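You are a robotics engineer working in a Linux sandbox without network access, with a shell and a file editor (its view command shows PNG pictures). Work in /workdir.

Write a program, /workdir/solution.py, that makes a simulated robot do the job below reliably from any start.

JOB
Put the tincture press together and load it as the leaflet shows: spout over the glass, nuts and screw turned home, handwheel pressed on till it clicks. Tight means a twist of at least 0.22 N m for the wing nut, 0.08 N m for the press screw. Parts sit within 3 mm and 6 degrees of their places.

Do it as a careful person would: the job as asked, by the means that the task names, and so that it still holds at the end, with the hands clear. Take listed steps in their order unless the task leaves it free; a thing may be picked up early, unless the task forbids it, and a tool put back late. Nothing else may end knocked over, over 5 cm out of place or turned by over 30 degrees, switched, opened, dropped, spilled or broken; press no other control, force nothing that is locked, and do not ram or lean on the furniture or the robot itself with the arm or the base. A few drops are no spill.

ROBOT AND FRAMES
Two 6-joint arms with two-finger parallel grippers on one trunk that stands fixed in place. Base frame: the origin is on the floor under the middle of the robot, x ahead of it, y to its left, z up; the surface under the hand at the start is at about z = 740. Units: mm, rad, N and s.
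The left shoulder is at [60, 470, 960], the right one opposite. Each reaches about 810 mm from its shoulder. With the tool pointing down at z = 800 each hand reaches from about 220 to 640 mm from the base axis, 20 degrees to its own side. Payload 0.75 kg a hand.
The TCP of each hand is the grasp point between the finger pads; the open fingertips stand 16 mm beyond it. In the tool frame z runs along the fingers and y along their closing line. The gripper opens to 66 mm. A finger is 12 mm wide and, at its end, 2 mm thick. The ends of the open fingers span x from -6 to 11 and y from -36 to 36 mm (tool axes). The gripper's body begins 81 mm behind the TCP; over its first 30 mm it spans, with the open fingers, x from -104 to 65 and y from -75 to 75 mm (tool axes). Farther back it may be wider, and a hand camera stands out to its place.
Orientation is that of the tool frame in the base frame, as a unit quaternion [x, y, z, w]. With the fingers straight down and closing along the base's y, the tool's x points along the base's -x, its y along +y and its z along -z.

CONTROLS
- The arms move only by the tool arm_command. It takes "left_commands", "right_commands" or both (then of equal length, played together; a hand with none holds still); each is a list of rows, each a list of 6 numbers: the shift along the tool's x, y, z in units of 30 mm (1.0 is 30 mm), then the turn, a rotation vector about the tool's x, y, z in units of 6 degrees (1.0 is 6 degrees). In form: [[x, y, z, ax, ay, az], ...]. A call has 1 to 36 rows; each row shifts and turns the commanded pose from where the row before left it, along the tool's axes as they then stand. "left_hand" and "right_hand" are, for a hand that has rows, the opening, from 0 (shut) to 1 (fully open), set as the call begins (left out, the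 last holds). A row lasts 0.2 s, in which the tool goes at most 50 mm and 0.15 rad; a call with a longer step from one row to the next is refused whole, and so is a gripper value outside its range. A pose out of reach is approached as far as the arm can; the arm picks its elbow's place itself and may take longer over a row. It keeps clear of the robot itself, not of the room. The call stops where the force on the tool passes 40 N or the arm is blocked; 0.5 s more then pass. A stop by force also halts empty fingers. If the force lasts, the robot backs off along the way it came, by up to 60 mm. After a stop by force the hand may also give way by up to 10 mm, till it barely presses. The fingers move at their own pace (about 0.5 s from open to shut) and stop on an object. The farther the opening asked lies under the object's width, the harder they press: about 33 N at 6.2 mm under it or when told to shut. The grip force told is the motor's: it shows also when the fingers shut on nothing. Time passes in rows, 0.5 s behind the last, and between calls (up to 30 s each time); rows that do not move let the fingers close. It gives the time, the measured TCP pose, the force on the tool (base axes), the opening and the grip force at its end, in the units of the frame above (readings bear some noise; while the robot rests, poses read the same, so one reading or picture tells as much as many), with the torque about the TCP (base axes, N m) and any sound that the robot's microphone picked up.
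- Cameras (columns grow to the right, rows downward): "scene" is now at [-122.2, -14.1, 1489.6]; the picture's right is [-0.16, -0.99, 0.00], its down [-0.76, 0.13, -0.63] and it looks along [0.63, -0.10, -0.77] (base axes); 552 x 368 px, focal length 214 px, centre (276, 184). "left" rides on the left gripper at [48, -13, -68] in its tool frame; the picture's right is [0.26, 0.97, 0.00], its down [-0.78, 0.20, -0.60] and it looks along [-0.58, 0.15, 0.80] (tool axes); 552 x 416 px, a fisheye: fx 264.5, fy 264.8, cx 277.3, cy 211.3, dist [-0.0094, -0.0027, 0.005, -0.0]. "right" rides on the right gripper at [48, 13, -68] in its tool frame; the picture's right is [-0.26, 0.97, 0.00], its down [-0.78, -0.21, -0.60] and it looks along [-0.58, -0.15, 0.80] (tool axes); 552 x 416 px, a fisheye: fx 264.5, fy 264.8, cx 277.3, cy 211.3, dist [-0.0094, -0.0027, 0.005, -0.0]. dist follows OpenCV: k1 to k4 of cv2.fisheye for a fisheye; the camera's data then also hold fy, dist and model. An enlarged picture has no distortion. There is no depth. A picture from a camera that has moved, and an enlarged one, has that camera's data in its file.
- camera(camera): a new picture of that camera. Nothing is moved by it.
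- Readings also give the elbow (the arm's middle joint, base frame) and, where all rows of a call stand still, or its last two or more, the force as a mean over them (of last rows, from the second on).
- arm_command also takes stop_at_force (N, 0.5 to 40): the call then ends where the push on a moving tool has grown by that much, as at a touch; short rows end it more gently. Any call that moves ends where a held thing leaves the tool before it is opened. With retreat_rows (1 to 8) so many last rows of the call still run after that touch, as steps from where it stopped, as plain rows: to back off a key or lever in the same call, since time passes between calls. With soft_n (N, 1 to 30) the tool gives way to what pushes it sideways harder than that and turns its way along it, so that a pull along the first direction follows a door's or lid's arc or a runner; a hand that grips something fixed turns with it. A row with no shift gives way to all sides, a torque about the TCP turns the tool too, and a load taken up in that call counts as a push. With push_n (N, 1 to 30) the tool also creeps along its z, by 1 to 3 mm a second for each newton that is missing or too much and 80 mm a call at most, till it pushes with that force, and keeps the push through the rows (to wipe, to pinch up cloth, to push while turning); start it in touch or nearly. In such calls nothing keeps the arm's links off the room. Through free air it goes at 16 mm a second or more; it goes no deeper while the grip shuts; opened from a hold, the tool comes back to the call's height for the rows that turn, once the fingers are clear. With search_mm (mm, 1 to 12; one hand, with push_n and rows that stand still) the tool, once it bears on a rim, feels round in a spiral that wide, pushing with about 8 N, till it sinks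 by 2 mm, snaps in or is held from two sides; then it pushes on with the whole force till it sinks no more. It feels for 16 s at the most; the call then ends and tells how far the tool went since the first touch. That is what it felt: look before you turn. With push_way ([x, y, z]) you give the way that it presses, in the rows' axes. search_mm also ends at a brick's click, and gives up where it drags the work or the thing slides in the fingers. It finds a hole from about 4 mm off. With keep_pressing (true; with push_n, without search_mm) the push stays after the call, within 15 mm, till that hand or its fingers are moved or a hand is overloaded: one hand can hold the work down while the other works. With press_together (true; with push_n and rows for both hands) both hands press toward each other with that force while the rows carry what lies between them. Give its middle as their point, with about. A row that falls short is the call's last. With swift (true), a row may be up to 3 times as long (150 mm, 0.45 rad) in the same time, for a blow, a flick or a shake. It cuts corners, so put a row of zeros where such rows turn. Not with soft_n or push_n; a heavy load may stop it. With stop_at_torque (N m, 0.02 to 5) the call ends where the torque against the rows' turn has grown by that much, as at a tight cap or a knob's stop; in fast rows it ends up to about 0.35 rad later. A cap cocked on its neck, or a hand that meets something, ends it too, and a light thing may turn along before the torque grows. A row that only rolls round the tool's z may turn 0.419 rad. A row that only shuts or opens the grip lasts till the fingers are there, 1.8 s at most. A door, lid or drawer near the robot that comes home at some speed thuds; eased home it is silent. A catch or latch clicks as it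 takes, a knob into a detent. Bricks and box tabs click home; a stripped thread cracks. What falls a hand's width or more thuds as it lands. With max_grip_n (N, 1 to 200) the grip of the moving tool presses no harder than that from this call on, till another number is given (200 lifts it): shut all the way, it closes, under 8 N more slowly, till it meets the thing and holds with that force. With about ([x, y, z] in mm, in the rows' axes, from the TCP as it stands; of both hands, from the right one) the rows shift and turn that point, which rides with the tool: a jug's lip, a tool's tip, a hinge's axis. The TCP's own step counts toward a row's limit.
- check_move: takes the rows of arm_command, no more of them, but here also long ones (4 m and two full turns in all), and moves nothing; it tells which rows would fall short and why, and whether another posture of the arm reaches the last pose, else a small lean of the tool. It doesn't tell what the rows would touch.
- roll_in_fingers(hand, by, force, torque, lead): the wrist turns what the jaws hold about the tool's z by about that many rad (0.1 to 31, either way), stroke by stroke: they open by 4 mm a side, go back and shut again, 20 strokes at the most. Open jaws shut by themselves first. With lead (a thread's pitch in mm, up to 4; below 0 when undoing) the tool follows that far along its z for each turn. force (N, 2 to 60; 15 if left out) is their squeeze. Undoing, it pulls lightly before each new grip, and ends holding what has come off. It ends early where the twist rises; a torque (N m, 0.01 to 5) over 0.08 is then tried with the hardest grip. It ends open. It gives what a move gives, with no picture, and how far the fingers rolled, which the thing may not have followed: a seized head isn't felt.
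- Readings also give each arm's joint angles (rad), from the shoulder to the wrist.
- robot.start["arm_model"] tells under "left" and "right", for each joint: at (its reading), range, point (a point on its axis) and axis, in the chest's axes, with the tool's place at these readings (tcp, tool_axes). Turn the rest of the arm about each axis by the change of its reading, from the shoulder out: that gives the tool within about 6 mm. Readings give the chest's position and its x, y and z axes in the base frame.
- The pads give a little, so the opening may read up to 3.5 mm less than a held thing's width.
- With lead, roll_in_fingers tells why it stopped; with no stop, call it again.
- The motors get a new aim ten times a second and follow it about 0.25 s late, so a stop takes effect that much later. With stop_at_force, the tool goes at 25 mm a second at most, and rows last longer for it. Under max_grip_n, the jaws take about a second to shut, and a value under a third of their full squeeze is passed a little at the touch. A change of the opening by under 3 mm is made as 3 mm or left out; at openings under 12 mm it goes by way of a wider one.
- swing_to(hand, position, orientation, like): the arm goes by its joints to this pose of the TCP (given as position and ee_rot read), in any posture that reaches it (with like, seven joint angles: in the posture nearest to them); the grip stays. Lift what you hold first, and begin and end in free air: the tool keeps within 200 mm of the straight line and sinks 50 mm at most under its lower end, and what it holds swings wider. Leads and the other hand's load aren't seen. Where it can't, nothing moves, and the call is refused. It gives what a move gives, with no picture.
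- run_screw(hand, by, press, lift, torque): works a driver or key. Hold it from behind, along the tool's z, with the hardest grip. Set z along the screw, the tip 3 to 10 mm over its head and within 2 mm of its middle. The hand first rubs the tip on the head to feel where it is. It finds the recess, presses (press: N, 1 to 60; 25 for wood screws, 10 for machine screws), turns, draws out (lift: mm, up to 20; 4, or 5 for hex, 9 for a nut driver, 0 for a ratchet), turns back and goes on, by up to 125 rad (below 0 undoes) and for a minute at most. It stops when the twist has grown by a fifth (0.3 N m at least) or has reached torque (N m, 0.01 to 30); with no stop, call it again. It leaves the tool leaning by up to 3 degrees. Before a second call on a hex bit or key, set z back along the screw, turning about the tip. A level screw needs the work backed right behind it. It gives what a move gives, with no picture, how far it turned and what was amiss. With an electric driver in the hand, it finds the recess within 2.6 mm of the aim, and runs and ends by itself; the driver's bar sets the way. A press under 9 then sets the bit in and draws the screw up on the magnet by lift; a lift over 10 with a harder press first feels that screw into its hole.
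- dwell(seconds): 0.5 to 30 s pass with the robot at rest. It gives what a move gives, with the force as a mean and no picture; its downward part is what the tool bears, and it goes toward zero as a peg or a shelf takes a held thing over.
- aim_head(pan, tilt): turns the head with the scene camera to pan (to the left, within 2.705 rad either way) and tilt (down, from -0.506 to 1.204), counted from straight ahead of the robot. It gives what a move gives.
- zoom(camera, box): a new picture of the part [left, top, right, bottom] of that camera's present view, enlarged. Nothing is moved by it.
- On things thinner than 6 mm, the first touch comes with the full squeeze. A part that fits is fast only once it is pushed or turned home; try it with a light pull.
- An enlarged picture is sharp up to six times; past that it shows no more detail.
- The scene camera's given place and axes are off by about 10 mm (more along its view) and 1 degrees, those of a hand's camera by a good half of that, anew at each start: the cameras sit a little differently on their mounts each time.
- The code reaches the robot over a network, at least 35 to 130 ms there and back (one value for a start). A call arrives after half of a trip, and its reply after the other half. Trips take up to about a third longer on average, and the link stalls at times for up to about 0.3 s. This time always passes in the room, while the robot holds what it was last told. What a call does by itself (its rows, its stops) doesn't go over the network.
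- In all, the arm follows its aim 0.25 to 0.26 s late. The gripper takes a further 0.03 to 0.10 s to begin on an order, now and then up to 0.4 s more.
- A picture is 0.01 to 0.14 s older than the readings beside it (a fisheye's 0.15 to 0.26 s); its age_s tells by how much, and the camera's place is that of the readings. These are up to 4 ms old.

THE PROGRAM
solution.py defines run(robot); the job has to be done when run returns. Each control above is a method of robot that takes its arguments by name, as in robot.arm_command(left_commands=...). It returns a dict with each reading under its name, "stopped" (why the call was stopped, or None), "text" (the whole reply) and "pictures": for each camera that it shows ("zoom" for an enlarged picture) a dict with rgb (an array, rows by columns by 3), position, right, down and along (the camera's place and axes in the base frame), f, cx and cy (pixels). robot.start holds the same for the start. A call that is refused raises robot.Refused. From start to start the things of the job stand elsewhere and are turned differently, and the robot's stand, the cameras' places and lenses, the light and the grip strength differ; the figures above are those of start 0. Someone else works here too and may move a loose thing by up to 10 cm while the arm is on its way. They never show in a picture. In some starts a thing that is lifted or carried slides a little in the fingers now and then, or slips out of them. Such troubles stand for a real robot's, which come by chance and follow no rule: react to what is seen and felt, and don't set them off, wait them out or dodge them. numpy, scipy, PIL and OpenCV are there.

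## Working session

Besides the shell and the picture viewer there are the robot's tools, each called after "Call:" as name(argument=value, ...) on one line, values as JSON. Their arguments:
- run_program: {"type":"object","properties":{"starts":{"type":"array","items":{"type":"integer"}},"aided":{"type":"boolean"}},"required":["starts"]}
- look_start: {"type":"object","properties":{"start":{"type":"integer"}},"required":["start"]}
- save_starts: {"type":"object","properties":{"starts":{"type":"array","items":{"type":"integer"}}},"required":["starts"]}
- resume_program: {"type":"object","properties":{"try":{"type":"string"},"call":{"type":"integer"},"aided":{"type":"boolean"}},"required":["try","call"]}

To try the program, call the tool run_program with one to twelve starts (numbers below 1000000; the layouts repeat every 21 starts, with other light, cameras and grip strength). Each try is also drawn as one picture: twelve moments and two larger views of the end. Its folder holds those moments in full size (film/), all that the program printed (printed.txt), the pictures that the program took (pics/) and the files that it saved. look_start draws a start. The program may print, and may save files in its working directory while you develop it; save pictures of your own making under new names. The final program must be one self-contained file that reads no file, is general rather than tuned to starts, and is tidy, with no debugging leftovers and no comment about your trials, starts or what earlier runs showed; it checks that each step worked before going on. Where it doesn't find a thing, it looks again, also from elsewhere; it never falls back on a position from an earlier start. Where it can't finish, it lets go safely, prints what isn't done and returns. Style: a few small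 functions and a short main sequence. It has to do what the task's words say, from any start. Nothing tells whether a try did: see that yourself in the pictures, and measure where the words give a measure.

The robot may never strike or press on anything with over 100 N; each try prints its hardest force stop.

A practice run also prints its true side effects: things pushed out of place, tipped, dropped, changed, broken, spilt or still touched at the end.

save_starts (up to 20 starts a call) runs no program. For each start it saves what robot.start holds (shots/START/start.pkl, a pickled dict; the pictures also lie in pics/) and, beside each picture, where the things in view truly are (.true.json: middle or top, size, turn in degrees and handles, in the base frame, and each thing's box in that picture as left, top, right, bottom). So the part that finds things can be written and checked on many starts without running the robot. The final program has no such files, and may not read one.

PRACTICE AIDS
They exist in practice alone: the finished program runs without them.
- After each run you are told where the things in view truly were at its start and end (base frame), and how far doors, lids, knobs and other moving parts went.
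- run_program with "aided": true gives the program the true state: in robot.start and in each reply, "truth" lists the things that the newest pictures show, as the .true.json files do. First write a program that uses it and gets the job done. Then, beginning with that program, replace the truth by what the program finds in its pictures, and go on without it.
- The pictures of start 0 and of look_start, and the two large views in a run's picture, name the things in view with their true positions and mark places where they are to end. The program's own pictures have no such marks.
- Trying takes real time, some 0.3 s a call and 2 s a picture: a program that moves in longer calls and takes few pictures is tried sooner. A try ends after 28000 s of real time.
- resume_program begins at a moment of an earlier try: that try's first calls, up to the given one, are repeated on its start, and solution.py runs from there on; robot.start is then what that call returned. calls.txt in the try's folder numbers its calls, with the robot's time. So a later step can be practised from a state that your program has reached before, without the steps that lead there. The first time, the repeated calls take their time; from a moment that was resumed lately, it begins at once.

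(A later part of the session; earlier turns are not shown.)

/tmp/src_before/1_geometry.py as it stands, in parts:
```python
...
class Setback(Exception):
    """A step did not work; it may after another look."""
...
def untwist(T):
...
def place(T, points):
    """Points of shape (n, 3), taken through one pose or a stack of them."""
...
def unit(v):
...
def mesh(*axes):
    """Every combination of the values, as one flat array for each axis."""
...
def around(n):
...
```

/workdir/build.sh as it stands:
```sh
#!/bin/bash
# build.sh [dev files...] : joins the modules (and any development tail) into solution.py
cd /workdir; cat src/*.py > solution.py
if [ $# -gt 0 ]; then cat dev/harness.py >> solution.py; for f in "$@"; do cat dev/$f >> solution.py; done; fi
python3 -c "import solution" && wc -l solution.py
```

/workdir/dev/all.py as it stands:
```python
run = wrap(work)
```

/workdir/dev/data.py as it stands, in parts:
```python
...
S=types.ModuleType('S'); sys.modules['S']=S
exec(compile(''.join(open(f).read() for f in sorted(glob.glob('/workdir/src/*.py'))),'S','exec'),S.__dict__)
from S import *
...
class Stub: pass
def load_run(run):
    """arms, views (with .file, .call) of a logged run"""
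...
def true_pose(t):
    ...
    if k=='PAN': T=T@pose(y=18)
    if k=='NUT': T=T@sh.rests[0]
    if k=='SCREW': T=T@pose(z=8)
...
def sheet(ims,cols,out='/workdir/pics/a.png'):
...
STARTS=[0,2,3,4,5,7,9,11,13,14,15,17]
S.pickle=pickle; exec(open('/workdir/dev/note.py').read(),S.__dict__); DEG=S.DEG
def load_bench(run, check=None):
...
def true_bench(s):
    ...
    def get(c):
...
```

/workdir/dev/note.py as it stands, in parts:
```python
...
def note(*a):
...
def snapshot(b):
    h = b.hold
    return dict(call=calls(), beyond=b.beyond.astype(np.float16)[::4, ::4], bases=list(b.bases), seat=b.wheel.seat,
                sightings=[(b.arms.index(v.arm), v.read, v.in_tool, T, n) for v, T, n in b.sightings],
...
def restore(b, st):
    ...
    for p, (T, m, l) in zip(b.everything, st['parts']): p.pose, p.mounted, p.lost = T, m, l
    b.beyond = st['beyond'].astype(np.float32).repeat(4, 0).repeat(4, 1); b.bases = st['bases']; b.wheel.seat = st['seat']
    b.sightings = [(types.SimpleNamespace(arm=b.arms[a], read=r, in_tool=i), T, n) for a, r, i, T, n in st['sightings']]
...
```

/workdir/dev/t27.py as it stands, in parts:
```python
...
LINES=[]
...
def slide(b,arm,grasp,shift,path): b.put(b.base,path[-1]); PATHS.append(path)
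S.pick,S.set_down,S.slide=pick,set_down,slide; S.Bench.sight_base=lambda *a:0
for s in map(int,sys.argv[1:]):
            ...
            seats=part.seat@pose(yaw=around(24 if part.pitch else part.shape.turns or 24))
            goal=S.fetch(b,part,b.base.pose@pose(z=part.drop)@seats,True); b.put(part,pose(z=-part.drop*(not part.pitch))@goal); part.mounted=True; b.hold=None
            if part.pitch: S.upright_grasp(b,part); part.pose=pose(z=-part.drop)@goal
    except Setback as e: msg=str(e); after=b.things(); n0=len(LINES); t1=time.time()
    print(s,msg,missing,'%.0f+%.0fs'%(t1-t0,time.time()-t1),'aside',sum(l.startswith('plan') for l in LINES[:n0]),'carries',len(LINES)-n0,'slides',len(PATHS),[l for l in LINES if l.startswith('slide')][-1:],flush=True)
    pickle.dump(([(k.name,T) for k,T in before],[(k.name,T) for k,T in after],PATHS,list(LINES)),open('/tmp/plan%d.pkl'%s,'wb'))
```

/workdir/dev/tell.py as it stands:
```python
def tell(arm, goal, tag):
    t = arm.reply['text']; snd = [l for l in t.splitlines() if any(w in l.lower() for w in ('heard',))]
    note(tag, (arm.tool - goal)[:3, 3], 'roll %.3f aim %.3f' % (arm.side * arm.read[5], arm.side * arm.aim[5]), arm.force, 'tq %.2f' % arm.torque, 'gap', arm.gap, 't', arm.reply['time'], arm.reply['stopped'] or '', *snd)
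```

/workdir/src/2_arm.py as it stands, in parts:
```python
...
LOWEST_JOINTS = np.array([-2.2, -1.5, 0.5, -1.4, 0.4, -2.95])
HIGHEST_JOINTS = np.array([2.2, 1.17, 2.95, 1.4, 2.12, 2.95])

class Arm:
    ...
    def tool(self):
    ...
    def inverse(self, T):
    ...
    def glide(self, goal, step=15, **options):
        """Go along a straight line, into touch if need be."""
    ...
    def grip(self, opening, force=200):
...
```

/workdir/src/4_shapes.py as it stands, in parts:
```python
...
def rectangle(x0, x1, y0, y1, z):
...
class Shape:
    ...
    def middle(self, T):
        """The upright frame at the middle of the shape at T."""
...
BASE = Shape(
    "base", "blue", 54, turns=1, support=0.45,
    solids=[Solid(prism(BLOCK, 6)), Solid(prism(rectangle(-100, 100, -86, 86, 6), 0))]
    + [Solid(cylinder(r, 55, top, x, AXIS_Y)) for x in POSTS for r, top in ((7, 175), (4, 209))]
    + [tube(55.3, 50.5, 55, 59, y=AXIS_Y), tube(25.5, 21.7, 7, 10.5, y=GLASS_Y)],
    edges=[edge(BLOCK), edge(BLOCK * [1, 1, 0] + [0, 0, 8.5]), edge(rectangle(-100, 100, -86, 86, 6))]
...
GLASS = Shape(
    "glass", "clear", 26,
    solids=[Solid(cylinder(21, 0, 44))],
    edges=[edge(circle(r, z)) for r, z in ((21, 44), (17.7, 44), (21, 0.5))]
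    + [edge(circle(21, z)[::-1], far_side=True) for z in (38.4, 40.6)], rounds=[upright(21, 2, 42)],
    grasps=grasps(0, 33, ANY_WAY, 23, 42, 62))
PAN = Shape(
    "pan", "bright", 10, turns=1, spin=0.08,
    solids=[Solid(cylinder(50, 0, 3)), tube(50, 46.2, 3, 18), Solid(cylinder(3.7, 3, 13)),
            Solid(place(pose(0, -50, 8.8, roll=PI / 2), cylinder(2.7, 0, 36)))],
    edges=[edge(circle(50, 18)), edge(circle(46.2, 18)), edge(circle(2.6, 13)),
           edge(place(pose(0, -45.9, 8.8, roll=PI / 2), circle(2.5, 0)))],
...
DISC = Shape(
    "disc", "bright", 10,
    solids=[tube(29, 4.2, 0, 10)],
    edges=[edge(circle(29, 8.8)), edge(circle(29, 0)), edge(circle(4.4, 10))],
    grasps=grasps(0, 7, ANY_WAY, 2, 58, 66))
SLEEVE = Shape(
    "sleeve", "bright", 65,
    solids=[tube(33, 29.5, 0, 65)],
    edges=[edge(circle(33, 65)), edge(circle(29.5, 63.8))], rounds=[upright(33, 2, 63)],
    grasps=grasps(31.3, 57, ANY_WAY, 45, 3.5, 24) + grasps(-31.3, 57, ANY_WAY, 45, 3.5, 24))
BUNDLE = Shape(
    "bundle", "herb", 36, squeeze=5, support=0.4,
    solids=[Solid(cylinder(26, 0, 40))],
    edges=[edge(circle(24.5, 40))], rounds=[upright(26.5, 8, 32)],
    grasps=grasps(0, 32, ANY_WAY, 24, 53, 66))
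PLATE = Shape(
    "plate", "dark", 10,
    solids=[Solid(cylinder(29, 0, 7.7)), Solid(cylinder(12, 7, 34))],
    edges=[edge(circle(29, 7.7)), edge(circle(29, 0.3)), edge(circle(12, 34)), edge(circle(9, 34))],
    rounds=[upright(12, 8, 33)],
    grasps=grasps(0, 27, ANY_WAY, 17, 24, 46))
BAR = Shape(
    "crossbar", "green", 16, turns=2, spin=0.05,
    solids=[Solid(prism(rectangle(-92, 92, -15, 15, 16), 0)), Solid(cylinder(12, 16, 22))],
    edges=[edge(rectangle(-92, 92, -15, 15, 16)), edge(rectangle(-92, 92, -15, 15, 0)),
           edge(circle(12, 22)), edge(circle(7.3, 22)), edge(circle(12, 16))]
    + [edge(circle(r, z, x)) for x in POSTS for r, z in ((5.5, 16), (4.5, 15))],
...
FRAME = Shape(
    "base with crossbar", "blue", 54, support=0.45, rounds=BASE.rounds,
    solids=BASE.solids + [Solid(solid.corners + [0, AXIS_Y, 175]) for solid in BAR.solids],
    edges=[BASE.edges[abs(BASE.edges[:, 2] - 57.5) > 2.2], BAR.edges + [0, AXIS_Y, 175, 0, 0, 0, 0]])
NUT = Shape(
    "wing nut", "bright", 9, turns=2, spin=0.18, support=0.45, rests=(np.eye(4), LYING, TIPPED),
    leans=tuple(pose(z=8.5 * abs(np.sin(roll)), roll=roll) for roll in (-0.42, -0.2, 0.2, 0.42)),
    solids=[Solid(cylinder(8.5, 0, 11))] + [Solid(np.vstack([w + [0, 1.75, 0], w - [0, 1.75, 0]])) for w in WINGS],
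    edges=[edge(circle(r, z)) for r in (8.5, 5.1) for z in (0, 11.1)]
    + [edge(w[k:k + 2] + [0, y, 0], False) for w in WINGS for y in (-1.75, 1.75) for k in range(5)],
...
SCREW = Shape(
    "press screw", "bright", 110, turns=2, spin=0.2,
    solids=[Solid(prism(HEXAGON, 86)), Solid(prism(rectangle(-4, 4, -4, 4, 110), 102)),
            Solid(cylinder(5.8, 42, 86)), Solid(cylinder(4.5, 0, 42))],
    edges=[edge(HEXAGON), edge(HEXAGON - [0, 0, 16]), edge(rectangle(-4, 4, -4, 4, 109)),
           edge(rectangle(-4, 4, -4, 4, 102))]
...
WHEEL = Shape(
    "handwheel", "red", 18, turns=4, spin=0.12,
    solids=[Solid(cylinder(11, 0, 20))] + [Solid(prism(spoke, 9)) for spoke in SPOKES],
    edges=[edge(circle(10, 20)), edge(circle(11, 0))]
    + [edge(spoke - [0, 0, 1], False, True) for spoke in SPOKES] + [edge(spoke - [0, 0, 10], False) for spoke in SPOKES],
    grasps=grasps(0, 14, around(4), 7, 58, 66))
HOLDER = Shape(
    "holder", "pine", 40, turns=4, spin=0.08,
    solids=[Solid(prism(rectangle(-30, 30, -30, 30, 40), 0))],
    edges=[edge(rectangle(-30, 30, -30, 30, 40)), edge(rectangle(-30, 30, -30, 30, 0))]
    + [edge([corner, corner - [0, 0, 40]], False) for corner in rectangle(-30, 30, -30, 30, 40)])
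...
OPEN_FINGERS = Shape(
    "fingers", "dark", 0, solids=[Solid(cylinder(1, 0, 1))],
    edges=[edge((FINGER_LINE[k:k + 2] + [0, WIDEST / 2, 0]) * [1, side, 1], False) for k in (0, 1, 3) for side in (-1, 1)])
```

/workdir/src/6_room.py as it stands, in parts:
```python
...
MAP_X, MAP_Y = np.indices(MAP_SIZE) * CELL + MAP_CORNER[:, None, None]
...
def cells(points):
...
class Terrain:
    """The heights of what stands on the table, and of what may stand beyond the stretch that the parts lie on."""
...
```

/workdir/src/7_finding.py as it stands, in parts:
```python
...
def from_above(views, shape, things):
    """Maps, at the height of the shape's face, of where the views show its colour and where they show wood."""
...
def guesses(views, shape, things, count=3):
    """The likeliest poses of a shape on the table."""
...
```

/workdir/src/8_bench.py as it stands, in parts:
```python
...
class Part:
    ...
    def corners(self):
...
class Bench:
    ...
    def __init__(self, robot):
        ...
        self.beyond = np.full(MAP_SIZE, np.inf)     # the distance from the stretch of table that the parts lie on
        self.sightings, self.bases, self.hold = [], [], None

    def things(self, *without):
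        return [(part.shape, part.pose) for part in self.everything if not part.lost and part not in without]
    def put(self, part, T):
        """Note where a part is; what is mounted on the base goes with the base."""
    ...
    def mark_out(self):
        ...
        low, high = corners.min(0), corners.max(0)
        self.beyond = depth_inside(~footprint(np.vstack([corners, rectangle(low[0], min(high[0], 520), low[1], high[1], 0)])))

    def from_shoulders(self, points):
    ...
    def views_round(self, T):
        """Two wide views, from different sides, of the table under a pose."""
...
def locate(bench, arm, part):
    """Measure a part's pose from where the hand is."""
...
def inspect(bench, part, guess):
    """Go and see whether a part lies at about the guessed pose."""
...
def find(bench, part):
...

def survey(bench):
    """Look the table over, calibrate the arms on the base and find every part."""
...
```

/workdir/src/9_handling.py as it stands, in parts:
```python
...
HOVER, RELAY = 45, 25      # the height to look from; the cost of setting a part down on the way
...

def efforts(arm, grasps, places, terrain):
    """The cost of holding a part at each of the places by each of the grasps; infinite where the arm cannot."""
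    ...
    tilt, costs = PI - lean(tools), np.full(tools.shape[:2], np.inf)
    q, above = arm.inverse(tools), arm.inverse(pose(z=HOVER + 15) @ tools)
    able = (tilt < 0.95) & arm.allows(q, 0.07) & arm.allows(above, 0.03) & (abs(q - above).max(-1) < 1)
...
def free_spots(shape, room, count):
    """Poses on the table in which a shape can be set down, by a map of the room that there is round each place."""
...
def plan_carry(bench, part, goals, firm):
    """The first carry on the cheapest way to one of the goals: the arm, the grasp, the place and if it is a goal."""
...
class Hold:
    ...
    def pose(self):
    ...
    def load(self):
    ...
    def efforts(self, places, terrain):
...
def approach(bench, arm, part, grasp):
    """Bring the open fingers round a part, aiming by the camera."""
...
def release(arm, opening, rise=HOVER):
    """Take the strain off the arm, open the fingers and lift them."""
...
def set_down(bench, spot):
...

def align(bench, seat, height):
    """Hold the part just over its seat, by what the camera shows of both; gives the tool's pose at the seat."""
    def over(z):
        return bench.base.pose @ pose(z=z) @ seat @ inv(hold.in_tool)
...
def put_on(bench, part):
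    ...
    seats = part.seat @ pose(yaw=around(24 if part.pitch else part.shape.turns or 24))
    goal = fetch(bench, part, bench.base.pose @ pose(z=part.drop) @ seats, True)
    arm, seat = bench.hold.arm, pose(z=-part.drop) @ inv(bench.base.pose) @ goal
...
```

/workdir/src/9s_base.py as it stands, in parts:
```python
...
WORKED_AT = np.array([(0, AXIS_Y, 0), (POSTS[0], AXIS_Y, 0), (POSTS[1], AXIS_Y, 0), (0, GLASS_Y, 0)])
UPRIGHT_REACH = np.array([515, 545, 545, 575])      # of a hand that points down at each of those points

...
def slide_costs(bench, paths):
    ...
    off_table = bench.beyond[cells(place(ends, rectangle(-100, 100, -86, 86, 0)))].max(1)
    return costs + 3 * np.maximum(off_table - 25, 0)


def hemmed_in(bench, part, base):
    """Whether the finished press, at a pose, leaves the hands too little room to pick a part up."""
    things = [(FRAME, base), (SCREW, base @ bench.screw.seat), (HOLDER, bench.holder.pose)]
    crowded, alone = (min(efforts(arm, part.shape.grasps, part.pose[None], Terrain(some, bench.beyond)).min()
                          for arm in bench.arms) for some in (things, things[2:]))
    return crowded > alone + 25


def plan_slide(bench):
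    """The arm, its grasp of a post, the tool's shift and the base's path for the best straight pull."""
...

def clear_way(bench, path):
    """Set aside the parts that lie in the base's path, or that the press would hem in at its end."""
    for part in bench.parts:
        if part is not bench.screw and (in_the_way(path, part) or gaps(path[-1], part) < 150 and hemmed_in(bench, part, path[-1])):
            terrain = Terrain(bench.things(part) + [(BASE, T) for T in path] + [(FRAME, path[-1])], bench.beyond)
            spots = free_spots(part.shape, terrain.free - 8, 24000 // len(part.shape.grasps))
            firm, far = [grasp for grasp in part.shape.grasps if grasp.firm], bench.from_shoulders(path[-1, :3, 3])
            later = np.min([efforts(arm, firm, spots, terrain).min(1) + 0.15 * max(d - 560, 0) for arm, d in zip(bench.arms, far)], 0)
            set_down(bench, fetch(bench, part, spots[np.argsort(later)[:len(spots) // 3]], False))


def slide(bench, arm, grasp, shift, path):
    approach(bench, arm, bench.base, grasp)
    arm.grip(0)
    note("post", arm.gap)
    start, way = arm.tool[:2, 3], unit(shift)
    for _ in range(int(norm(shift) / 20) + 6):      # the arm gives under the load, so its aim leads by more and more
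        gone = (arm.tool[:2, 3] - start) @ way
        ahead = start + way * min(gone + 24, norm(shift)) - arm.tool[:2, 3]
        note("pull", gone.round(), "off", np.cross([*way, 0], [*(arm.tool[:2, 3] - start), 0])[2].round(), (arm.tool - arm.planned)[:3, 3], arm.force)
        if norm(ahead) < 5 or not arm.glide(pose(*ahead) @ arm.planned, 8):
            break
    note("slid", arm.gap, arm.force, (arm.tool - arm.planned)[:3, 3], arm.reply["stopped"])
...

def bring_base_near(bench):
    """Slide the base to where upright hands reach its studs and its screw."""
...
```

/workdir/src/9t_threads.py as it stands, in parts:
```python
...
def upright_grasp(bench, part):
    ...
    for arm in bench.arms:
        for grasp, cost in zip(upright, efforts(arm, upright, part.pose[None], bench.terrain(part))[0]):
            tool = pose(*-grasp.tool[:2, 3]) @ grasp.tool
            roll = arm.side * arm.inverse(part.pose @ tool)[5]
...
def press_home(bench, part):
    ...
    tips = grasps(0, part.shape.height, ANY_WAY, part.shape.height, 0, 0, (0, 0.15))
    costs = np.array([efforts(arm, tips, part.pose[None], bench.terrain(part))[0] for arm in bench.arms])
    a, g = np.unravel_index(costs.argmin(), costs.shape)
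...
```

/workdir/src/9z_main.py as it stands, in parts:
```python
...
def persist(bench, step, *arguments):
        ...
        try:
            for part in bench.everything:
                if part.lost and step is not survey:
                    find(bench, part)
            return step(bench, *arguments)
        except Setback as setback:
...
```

View /workdir/pics/a.png

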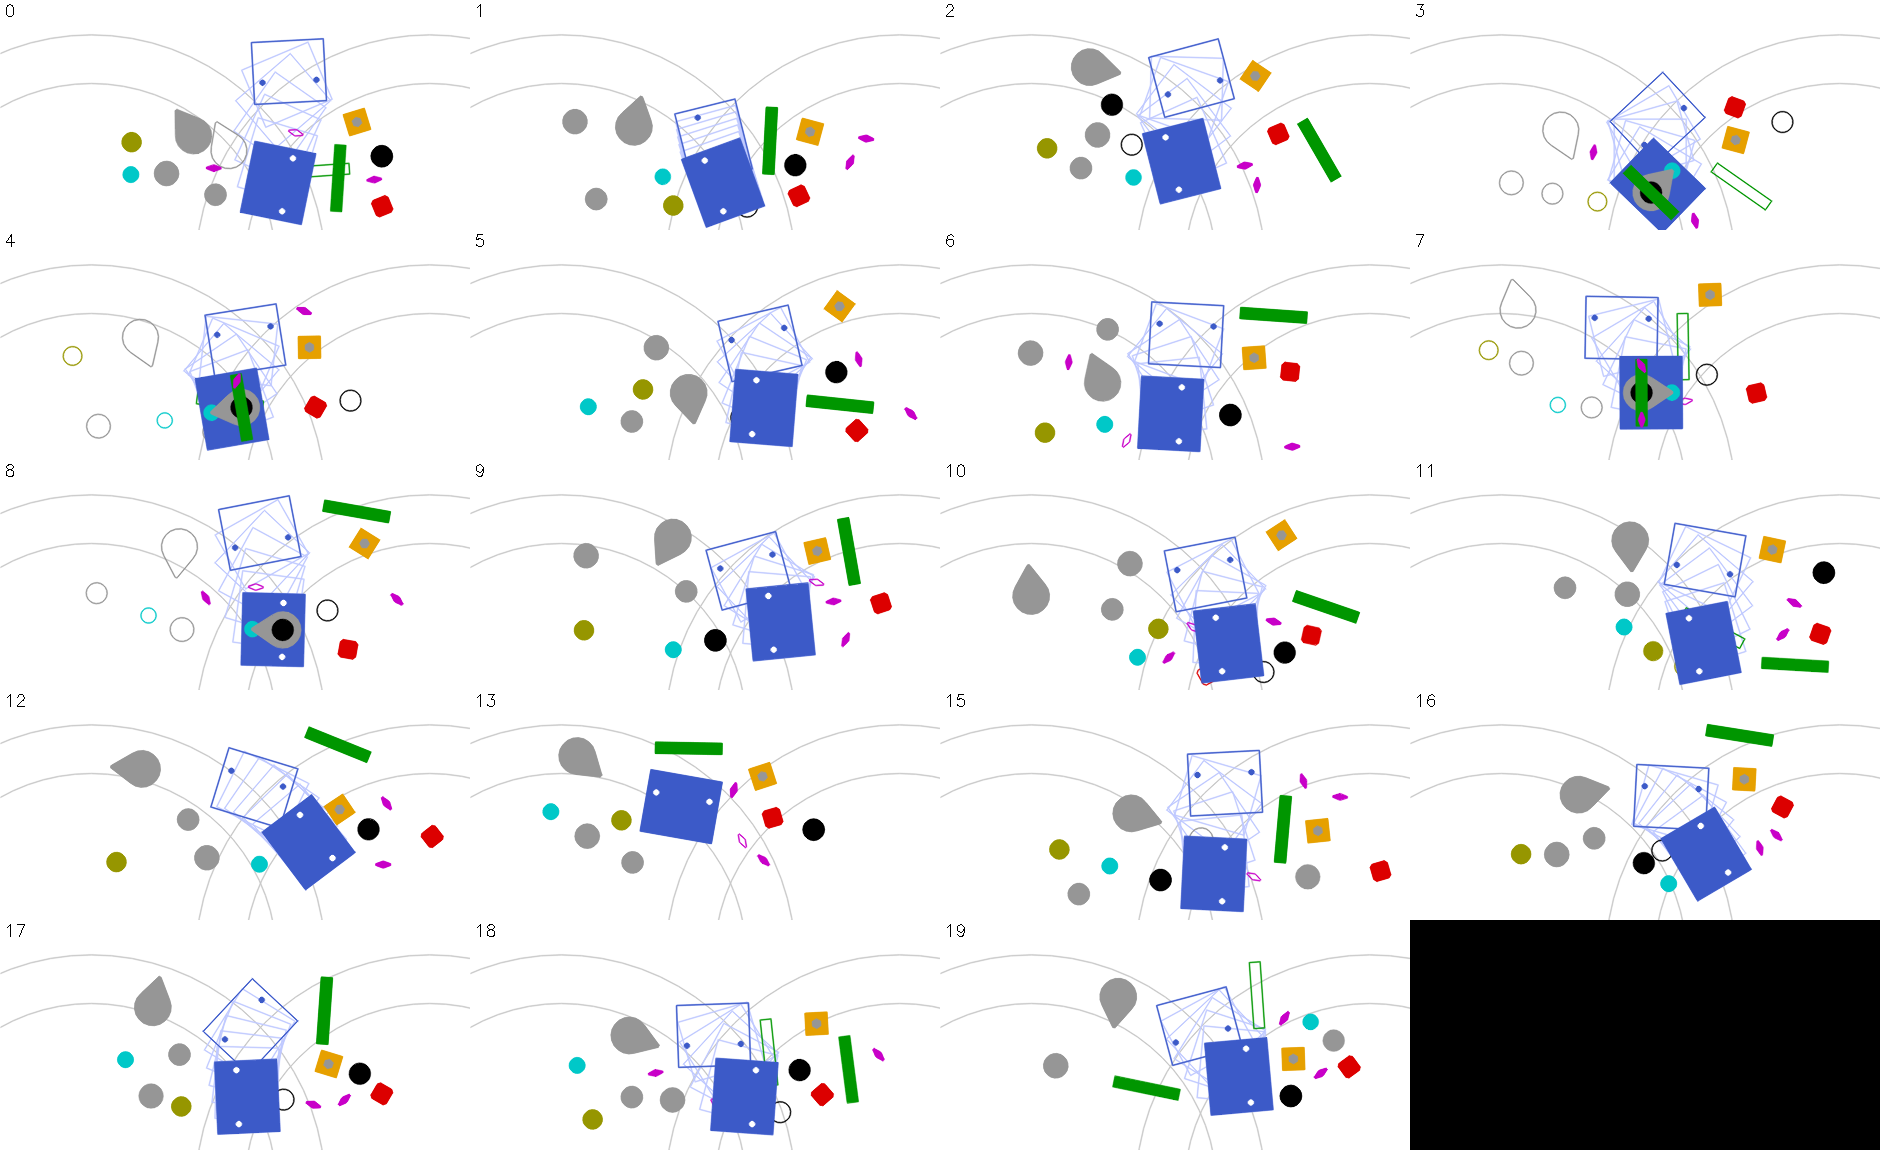

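```bash
cd /workdir && sed -i 's/HIGHEST_JOINTS = np.array(\[2.2, 1.17,/HIGHEST_JOINTS = np.array([2.2, 1.21,/' src/2_arm.py && cd dev && cat > t33.py <<'E'
from data import *
for s,name,xy,nobase in ((4,NUT,(572,-117),1),(8,BAR,(664,-267),1),(13,NUT,(532,2),0),(13,NUT,(532,2),1),(13,BAR,(645,116),1),(16,BAR,(660,-150),1),(12,BAR,(640,-150),1),(6,BAR,(600,-230),1)):
    b=true_bench(s); p=min((p for p in b.parts if p.shape is name),key=lambda p:norm(p.pose[:2,3]-xy))
    others=b.things(p,b.holder,b.screw,*[b.base]*nobase); out=[]
    for r,a in [(0,0)]+[(r,a) for r in(20,40) for a in around(8)]:
        M=pose(r*np.cos(a),r*np.sin(a)); t=Terrain(others+[(HOLDER,M@b.holder.pose),(SCREW,M@b.screw.pose)],b.beyond)
        out.append(min(efforts(arm,p.shape.grasps,p.pose[None],t).min() for arm in b.arms))
    print(s,name.name,nobase,(p.pose-b.holder.pose)[:2,3],np.array(out).round(0))
b=true_bench(3)
for p in b.parts:
    if p.shape is NUT: print(p.pose[:3,3],p.pose[:3,2])
E
python3 t33.py
```

```text
4 wing nut 1 [101.  15.] [21. inf inf inf 42. 14. 15. 42. inf inf inf inf 15. 11. 13. inf inf]
8 crossbar 1 [89. 22.] [inf inf inf inf 11. 13. 13. 17. inf inf inf 19.  9.  7.  8. 11. 18.]
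13 wing nut 0 [-38.  80.] [inf inf inf inf inf inf inf inf inf 16. inf inf inf inf 28. 21. 16.]
13 wing nut 1 [-38.  80.] [inf inf inf inf inf inf inf inf inf 16. inf inf inf inf 28. 21. 16.]
13 crossbar 1 [ 78. 205.] [10. 10. 10. 10. 10. 10. 10. 10. 10. 10. 10. 10. 10. 10. 10. 10. 10.]
16 crossbar 1 [122.  13.] [20. inf inf 14. 12. 12. 12. 18. inf inf inf 10.  9.  9. 10. 16. inf]
12 crossbar 1 [180.   5.] [7. 7. 7. 7. 7. 7. 7. 7. 7. 8. 7. 7. 7. 7. 7. 7. 7.]
6 crossbar 1 [118. -54.] [2. 2. 2. 2. 2. 2. 2. 2. 3. 5. 2. 2. 2. 2. 2. 3. 8.]
[194. -68. 740.] [0. 0. 1.]
[258. -23. 740.] [0. 0. 1.]
```

```bash
cd /workdir/dev && sed -i "s/T=T@sh.rests\[0\]/T=T@LYING/" data.py && cat > t34.py <<'E'
from data import *
ims=[]
for s in STARTS:
    arms,views,log=load_run('/workdir/runs/014_start%d'%s); views=[v for v in views if v.bulge is not None][:8]
    b=true_bench(s); _,wood=from_above(views,OPEN_FINGERS,[])
    rows=np.median(wood[:,abs(MAP_Y[0])<300],1); xs=MAP_X[:,0]
    edge=xs[(rows<.3)&(xs<300)].max()
    print(s,len(views),'edge',edge,'nearest part %.0f'%min(p.corners[:,0].min() for p in b.everything if not p.lost),rows[(xs>150)&(xs<260)][::5])
    im=(255*wood[::-1,::-1]).astype(np.uint8); ims.append(cv2.resize(im,None,fx=.45,fy=.45,interpolation=cv2.INTER_AREA))
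sheet(ims,4)
E
rm -f ../pics/a.png; python3 t34.py
```

```text
0 8 edge 198.0 nearest part 206 [0.01 0.16 0.29 0.28 0.28 0.34 0.66 0.73 0.77 0.75 0.74]
2 8 edge 242.0 nearest part 273 [0.   0.   0.   0.   0.   0.   0.   0.   0.08 0.25 0.59]
3 8 edge 156.0 nearest part 172 [0.11 0.47 0.71 0.77 0.77 0.76 0.72 0.69 0.64 0.63 0.67]
4 8 edge 194.0 nearest part 217 [0.   0.   0.   0.   0.17 0.38 0.77 0.76 0.86 0.83 0.85]
5 8 edge 172.0 nearest part 221 [0.   0.04 0.25 0.41 0.42 0.39 0.71 0.73 0.68 0.71 0.79]
7 8 edge 232.0 nearest part 285 [0.02 0.04 0.06 0.06 0.06 0.11 0.11 0.11 0.28 0.66 0.68]
9 8 edge 244.0 nearest part 259 [0.   0.   0.   0.   0.   0.   0.   0.   0.   0.02 0.58]
11 8 edge 202.0 nearest part 207 [0.   0.   0.07 0.15 0.26 0.27 0.56 0.75 0.77 0.77 0.77]
13 8 edge 264.0 nearest part 299 [0.   0.   0.   0.   0.   0.   0.   0.   0.01 0.05 0.05]
14 8 edge 186.0 nearest part 241 [0.01 0.   0.01 0.05 0.36 0.45 0.44 0.47 0.7  0.75 0.74]
15 8 edge 178.0 nearest part 211 [0.   0.   0.05 0.39 0.44 0.69 0.77 0.81 0.83 0.82 0.8 ]
17 8 edge 208.0 nearest part 241 [0.   0.   0.   0.   0.   0.08 0.32 0.46 0.71 0.81 0.79]
```

View /workdir/pics/a.png

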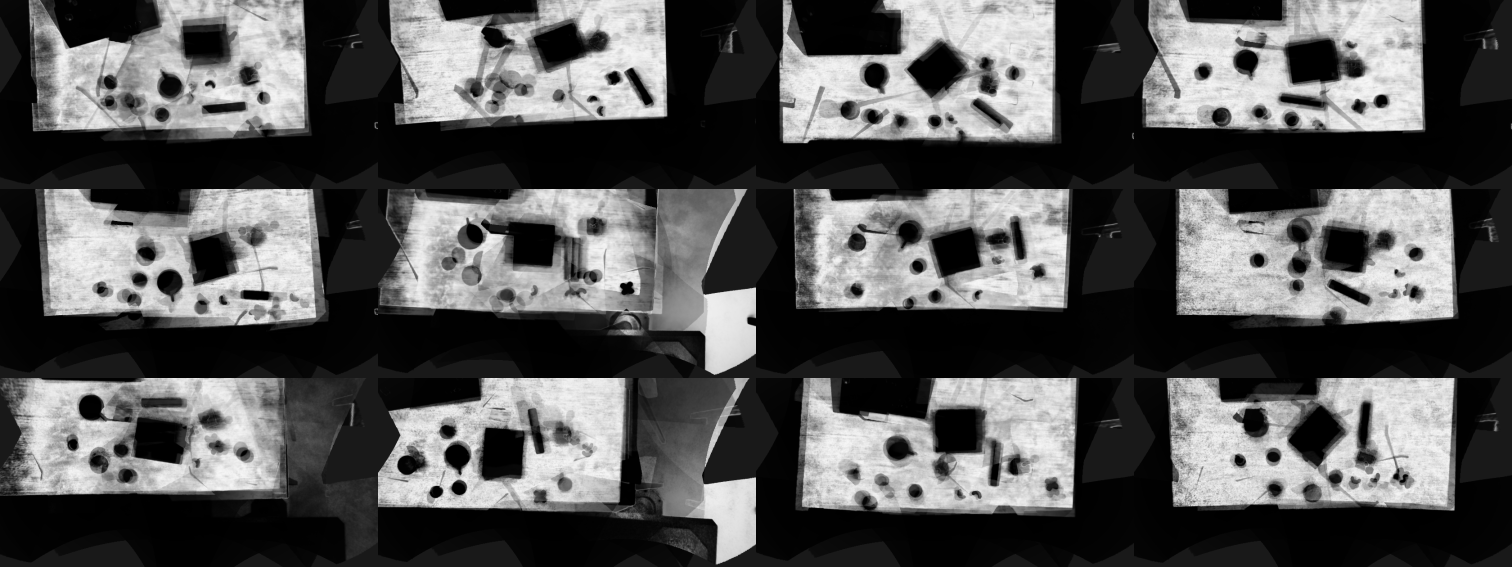

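```bash
cd /workdir && cat > dev/ed.py <<'E'
def sub(f,a,b,n=1):
    f='/workdir/src/'+f if '/' not in f else '/workdir/'+f
    s=open(f).read(); assert s.count(a)>=1,(f,a); open(f,'w').write(s.replace(a,b) if n==0 else s.replace(a,b,n))
def cut(f,a,b,new):
    f='/workdir/src/'+f; s=open(f).read(); i=s.index(a); j=s.index(b,i) if b else len(s); open(f,'w').write(s[:i]+new+s[j:])
E
cd dev && python3 - <<'E'
from ed import *
f='9_handling.py'
sub(f,"def efforts(arm, grasps, places, terrain):","def efforts(arm, grasps, places, terrain, rise=HOVER + 5):")
sub(f,"arm.inverse(pose(z=HOVER + 15) @ tools)","arm.inverse(pose(z=rise) @ tools)")
cut(f,"def align(","    def over(z)",'''def align(bench, seat, height):
    """Hold the part just over its seat, by what the camera shows of both; gives the tool's pose at the seat."""
''')
sub(f,"""    goal = fetch(bench, part, bench.base.pose""","""    make_room(bench, part)
    goal = fetch(bench, part, bench.base.pose""")
sub('9t_threads.py',"part.pose[None], bench.terrain(part))[0]):\n            tool","part.pose[None], bench.terrain(part), 25)[0]):\n            tool")
sub('9t_threads.py',"part.pose[None], bench.terrain(part))[0] for arm","part.pose[None], bench.terrain(part), 25)[0] for arm")
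f='8_bench.py'
sub(f,"rectangle(low[0], min(high[0], 520)","rectangle(low[0] + 20, min(high[0], 520)")
sub(f,"""        self.sightings, self.bases, self.hold = [], [], None
""","""        self.sightings, self.bases, self.hold = [], [], None
        self.holder_shift = np.zeros(2)
""")
f='9s_base.py'
sub(f,"[515, 545, 545, 575]","[525, 540, 540, 575]")
sub(f,"off_table - 25","off_table - 40")
cut(f,"def hemmed_in(","def plan_slide",'''def hemmed_in(bench, part, base):
    """Whether the finished press, at a pose, leaves the hands too little room to pick a part up."""
    things = [(FRAME, base), (SCREW, base @ bench.screw.seat), (HOLDER, bench.holder.pose)]
    crowded, alone = (ease(bench, part.shape, part.pose, Terrain(some, bench.beyond)) for some in (things, things[2:]))
    return crowded > alone + 20


''')
cut(f,"def clear_way(","def bring_base_near",'''def clear_way(bench, path):
    """Set aside the parts that lie in the base's path, or that the press would hem in at its end."""
    swept = [(BASE, T) for T in path] + [(FRAME, path[-1])]
    for part in bench.parts:
        if part is not bench.screw and (in_the_way(path, part) or gaps(path[-1], part) < 150 and hemmed_in(bench, part, path[-1])):
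            make_room(bench, part, swept)
            if np.isfinite(ease(bench, part.shape, part.pose, bench.terrain(part))):
                set_aside(bench, part, swept, path[-1])


def slide(bench, arm, grasp, shift, path):
    drag(bench, arm, bench.base, grasp, shift, path[-1])
    views, bench.base.lost = bench.views_round(path[-1]), True
    for part in bench.everything[1:]:
        part.lost = in_the_way(path, part) > 0
    if not any(inspect(bench, bench.base, guess) for guess in guesses(views, BASE, bench.things(), 1)):
        raise Setback("the base is not where it was pulled to")
    note("SLID", untwist(inv(path[-1]) @ bench.base.pose) * DEG, shortfall(bench, bench.base.pose[None]))
    find_lost(bench)


''')
s=open('/workdir/src/'+f).read()
open('/workdir/src/9r_clearing.py','w').write('''# ---------------------------------------------------------------- making room

def ease(bench, shape, T, terrain):
    """The cost of the easiest grasp of a shape at T."""
    return min(efforts(arm, shape.grasps, T[None], terrain).min() for arm in bench.arms)


def drag(bench, arm, part, grasp, shift, end):
    """Slide a part over the table. The arm gives under the load, so its aim leads by what it has fallen behind."""
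    approach(bench, arm, part, grasp)
    arm.grip(0)
    note("post", arm.gap)
    start, way = arm.tool[:2, 3], unit(shift)
    for _ in range(int(norm(shift) / 20) + 6):
        gone = (arm.tool[:2, 3] - start) @ way
        ahead = start + way * min(gone + 24, norm(shift)) - arm.tool[:2, 3]
        note("pull", gone.round(), "off", np.cross([*way, 0], [*(arm.tool[:2, 3] - start), 0])[2].round(), (arm.tool - arm.planned)[:3, 3], arm.force)
        if norm(ahead) < 4 or not arm.glide(pose(*ahead) @ arm.planned, 8):
            break
    note("slid", arm.gap, arm.force, (arm.tool - arm.planned)[:3, 3], arm.reply["stopped"])
    bench.put(part, end)
    release(arm, grasp.opening)


def set_aside(bench, part, keep_off, press):
    """Move a part to a free place from which it will be easy to take to the press."""
    terrain = Terrain(bench.things(part) + keep_off, bench.beyond)
    spots = free_spots(part.shape, terrain.free - 8, 24000 // len(part.shape.grasps))
    firm = [grasp for grasp in part.shape.grasps if grasp.firm]
    later = np.min([efforts(arm, firm, spots, terrain).min(1) + 0.15 * max(far - 560, 0)
                    for arm, far in zip(bench.arms, bench.from_shoulders(press[:3, 3]))], 0)
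    set_down(bench, fetch(bench, part, spots[np.argsort(later)[:len(spots) // 3]], False))


def shift_holder(bench, part, keep_off):
    """Draw the holder aside by its screw, no farther than it may end from its place, to let a hand get at a part."""
    holder, screw = bench.holder, bench.screw
    others = bench.things(part, holder, screw)
    room = Terrain(bench.things(holder, screw) + keep_off, bench.beyond).free

    def cost(move):
        beside = [(HOLDER, move @ holder.pose), (SCREW, move @ screw.pose)]
        return (ease(bench, part.shape, part.pose, Terrain(others + beside, bench.beyond))
                + ease(bench, SCREW, move @ screw.pose, Terrain(others + beside[:1], bench.beyond))
                + 10 * max(8 - room[cells(place(move @ holder.pose, HOLDER.cloud))].min(), 0))

    far, way = mesh((20, 36), around(12))
    move = min(pose(*-bench.holder_shift) @ pose(far * np.cos(way), far * np.sin(way)), key=cost)
    note("plan holder", move[:2, 3], cost(move), cost(np.eye(4)))
    if cost(move) < cost(np.eye(4)) - 10:
        arm, grasp, end, _ = plan_carry(bench, screw, [move @ screw.pose], True)
        drag(bench, arm, screw, grasp, move[:2, 3], end)
        bench.holder_shift += move[:2, 3]
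        bench.put(holder, move @ holder.pose)
        locate(bench, arm, holder)
        locate(bench, arm, screw)


def make_room(bench, part, keep_off=()):
    """Move the one thing, if there is one, that keeps the hands from a part."""
    def without(*others):
        return ease(bench, part.shape, part.pose, bench.terrain(part, *others))

    if without() > 25 and not part.mounted:
        blocker = min((other for other in bench.parts if not other.mounted), key=without)
        if without(blocker) < without() - 12 and blocker is bench.screw:
            shift_holder(bench, part, list(keep_off))
        elif without(blocker) < without() - 12:
            set_aside(bench, blocker, [*keep_off, (FRAME, part.shape.middle(part.pose))], bench.base.pose)


''')
sub('8_bench.py',"def survey(bench):",'''def find_lost(bench):
    for part in bench.everything:
        if part.lost:
            find(bench, part)


def survey(bench):''')
sub('9z_main.py',"""            for part in bench.everything:
                if part.lost and step is not survey:
                    find(bench, part)
""","""            if step is not survey:
                find_lost(bench)
""")
sub('dev/t27.py',"S.pick,S.set_down,S.slide=pick,set_down,slide;","S.pick,S.set_down,S.slide=pick,set_down,slide; S.drag=lambda b,a,p,g,s,e: b.put(p,e); S.locate=lambda *a:0;")
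sub('dev/t27.py',"            goal=S.fetch(","            S.make_room(b,part); goal=S.fetch(")
sub('dev/t27.py',"'slides',len(PATHS),","'slides',len(PATHS),[l for l in LINES if l.startswith('plan holder')],")
sub('dev/note.py',"seat=b.wheel.seat,","seat=b.wheel.seat, holder_shift=b.holder_shift.copy(),")
sub('dev/note.py',"b.wheel.seat = st['seat']","b.wheel.seat = st['seat']; b.holder_shift = st.get('holder_shift', np.zeros(2))")
E
cat > allplans.sh <<'E'
#!/bin/bash
cd /workdir/dev; (python3 t27.py 0 1 2 3 4 5 6 7 8 9 > /tmp/o1 2>&1 &  python3 t27.py 10 11 12 13 14 15 16 17 18 19 > /tmp/o2 2>&1; wait); cat /tmp/o1 /tmp/o2 | sed "s/\[\] //g; s/\['slide//; s/'\]//; s/\. / /g; s/  */ /g; s/aside/as/; s/carries/car/; s/slides/sl/" | cut -c1-170
E
chmod +x allplans.sh; ./allplans.sh
```

```text
0 ok 11+9s as 4 car 11 sl 1 142+14 right [-357 -54.] [299 -49.] turn 75 short [-49.] holder [45 53 52 54 81.]
1 ok 12+14s as 2 car 15 sl 1 60+7 right [-115 -35.] [300 21.] turn 6 short [-41.] holder [140 140 142 144 148.]
2 ok 14+12s as 2 car 14 sl 1 237+10 right [-304 114.] [359 53.] turn -91 short [-13.] holder [ 31 44 81 127 129.]
3 ok 15+8s as 4 car 11 sl 1 88+13 left [-267 37.] [308 42.] turn -82 short [-26.] holder [ 62 62 102 70 100.]
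4 ok 12+11s as 4 car 13 sl 1 122+15 left [-319 68.] [291 75.] turn -92 short [-24.] holder [ 39 52 70 120 113.]
5 ok 9+10s as 2 car 13 sl 1 86+9 right [-281 -57.] [294 -90.] turn 75 short [-30.] holder [ 96 115 134 144 167.]
6 ok 11+12s as 3 car 14 sl 1 108+16 left [-319 116.] [297 99.] turn -93 short [-30.] holder [ 59 60 83 131 111.]
7 ok 10+10s as 2 car 12 sl 1 271+10 left [-280 19.] [347 122.] turn -77 short [-12.] holder [113 97 172 188 166.]
8 ok 14+17s as 3 car 16 sl 1 ['plan holder [-31 18.] 6.892230848242448 inf 178+9 left [-323 -131.] [315 -34.] turn 78 short [-15.] holder [138 98 94 113 145.]']
9 ok 10+9s as 4 car 13 sl 1 163+12 right [-225 -148.] [ 357 -139.] turn 81 short [-21.] holder [67 35 22 29 52.]
10 ok 13+10s as 3 car 12 sl 1 150+14 right [-281 -125.] [298 -78.] turn 86 short [-12.] holder [ 89 101 103 115 141.]
11 ok 9+12s as 2 car 14 sl 1 98+9 right [-296 -23.] [299 -47.] turn 75 short [-40.] holder [ 48 66 100 145 198.]
12 ok 9+11s as 1 car 14 sl 1 257+9 right [-219 -137.] [ 367 -136.] turn -39 short [-18.] holder [102 44 6 14 14.]
13 no hand can take the wing nut there 18+0s as 11 car 0 sl 1 282+7 left [-176 -18.] [370 102.] turn -49 short [-13.] holder [ 67 62 109 135 143.]
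14 ok 1+12s as 0 car 15 sl 0 []
15 ok 11+8s as 3 car 11 sl 1 117+7 right [-359 81.] [296 -37.] turn -96 short [-32.] holder [119 150 97 170 162.]
16 ok 15+8s as 5 car 12 sl 1 182+22 right [-300 -151.] [ 317 -101.] turn 97 short [-21.] holder [ 70 42 42 68 101.]
17 ok 12+14s as 2 car 16 sl 1 114+7 left [-235 -19.] [315 52.] turn 42 short [-27.] holder [105 108 112 112 118.]
18 ok 10+8s as 4 car 12 sl 1 128+7 right [-203 9.] [336 4.] turn -55 short [-10.] holder [156 116 89 145 176.]
19 ok ['bundle 11+11s as 3 car 14 sl 1 141+13 right [-187 -169.] [355 -75.] turn 74 short [-19.] holder [93 64 74 71 65.]']
```

```bash
cd /workdir/dev && python3 -c "
import pickle
for s in (13,): print(*[l[:110] for l in pickle.load(open('/tmp/plan%d.pkl'%s,'rb'))[3] if l.startswith('plan')],sep='\n'); print()
for s in (1,8,17): print(*[l[:110] for l in pickle.load(open('/tmp/plan%d.pkl'%s,'rb'))[3] if l.startswith('plan wing') or l.startswith('plan cr')],sep='\n'); print()"
cat > t35.py <<'E'
from data import *
SH={k.name:k for k in (BASE,GLASS,PAN,DISC,SLEEVE,BUNDLE,PLATE,BAR,NUT,SCREW,WHEEL,HOLDER)}
before,after,paths,lines=pickle.load(open('/tmp/plan13.pkl','rb')); b=true_bench(13)
th=[(SH[n],T) for n,T in after]; 
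for n,T in after:
    if n=='wing nut': print(T[:3,3],T[:3,2])
k=[i for i,(n,T) in enumerate(after) if n=='wing nut' and T[2,3]<800][0]
T=after[k][1]; rest=[t for i,t in enumerate(th) if i!=k]
for name,things in (('all',rest),('no screw',[t for t in rest if t[0] is not SCREW]),('no holder',[t for t in rest if t[0] not in(SCREW,HOLDER)]),('none',[])):
    print(name,ease(b,NUT,T,Terrain(things,b.beyond)))
E
python3 t35.py
```

```text
plan wing nut right [393. -43.]  [395. -39. 748.] cost 0+0+45 tilt 0.00
plan wing nut left [395. -39.] goal [552. 310. 740.] cost 10+10+0 tilt 0.85
plan glass left [469. 499.] goal [341. 151. 748.] cost 0+5+0 tilt 0.00
plan pan left [624. 426.] goal [384.  79. 796.] cost 5+9+0 tilt 0.40
plan disc left [328. 272.] goal [384.  79. 800.] cost 2+16+0 tilt 0.00
plan sleeve left [401. 398.] goal [384.  79. 800.] cost 0+1+0 tilt 0.00
plan bundle left [445. 303.] goal [384.  79. 846.] cost 0+0+0 tilt 0.00
plan plate right [ 419. -231.] goal [384.  79. 850.] cost 10+12+0 tilt 0.80
plan crossbar left [645. 116.]  [562. 234. 740.] cost 10+7+25 tilt 0.55
plan crossbar left [562. 234.] goal [384.  79. 915.] cost 0+0+0 tilt 0.00
plan wing nut left [552. 310.] goal [448. 117. 939.] cost 2+3+0 tilt 0.20

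plan crossbar right [ 416. -110.] goal [290.  46. 915.] cost 5+5+0 tilt 0.40
plan wing nut right [ 433. -378.]  [ 405. -391.  748.] cost 0+2+81 tilt 0.00
plan wing nut right [ 405. -391.]  [ 424. -358.  740.] cost 11+15+29 tilt 0.70
plan wing nut right [ 424. -358.] goal [220.  20. 939.] cost 0+4+0 tilt 0.00
plan wing nut right [ 361. -322.]  [ 419. -359.  748.] cost 2+0+85 tilt 0.00
plan wing nut right [ 419. -359.]  [ 364. -372.  740.] cost 9+10+40 tilt 0.70
plan wing nut right [ 364. -372.] goal [361.  71. 939.] cost 7+8+0 tilt 0.60

plan wing nut left [443.  13.]  [353.  91. 748.] cost 5+4+44 tilt 0.30
plan wing nut left [353.  91.] goal [310. 138. 740.] cost 10+9+0 tilt 0.85
plan crossbar right [ 664. -267.]  [ 604. -154.  740.] cost 14+13+36 tilt 0.40
plan crossbar right [ 604. -154.] goal [315. -61. 915.] cost 6+5+0 tilt 0.40
plan wing nut left [310. 138.] goal [390. -61. 939.] cost 10+8+0 tilt 0.60
plan wing nut right [ 412. -371.]  [ 398. -360.  748.] cost 0+1+71 tilt 0.00
plan wing nut right [ 398. -360.]  [ 356. -306.  740.] cost 9+10+27 tilt 0.70
plan wing nut right [ 356. -306.] goal [240. -60. 939.] cost 1+1+0 tilt 0.00

plan crossbar right [ 555. -178.]  [ 538. -180.  740.] cost 2+2+51 tilt 0.20
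plan crossbar right [ 538. -180.] goal [315.  79. 915.] cost 7+19+0 tilt 0.60
plan wing nut right [ 299. -241.]  [429. -91. 748.] cost 4+1+89 tilt 0.00
plan wing nut right [429. -91.]  [ 540. -220.  743.] cost 8+17+39 tilt 0.50
plan wing nut right [ 540. -220.] goal [240.  80. 939.] cost 5+6+0 tilt 0.40
plan wing nut right [ 284. -144.]  [253. -85. 748.] cost 0+0+93 tilt 0.00
plan wing nut right [253. -85.]  [278. -96. 742.] cost 11+13+37 tilt 0.70
plan wing nut left [278. -96.] goal [390.  78. 939.] cost 5+3+0 tilt 0.20

[448.48 117.41 931.  ] [0. 0. 1.]
[532.22   1.52 748.5 ] [-0.29 -0.96  0.  ]
all inf
no screw inf
no holder 7.554538659323029
none 7.554538659323029
```

```bash
cd /workdir/dev && python3 - <<'E'
from ed import *
sub('9r_clearing.py',"""    def without(*others):
        return ease(bench, part.shape, part.pose, bench.terrain(part, *others))
""","""    def without(other=None):
        gone = (other, bench.holder) if other is bench.screw and part is not other else (other,)
        return ease(bench, part.shape, part.pose, bench.terrain(part, *gone))
""")
E
python3 t27.py 13 | cut -c1-250; cd .. && ./build.sh note.py tell.py all.py
```

```text
13 ok [] 17+8s aside 6 carries 12 slides 1 ['plan holder [-18. -31.] 29.587847784598246 inf'] ['slide 282+7 left [-176.  -18.] [370. 102.] turn -49 short [-13.] holder [ 67.  62. 109. 135. 143.]']
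1672 solution.py
```

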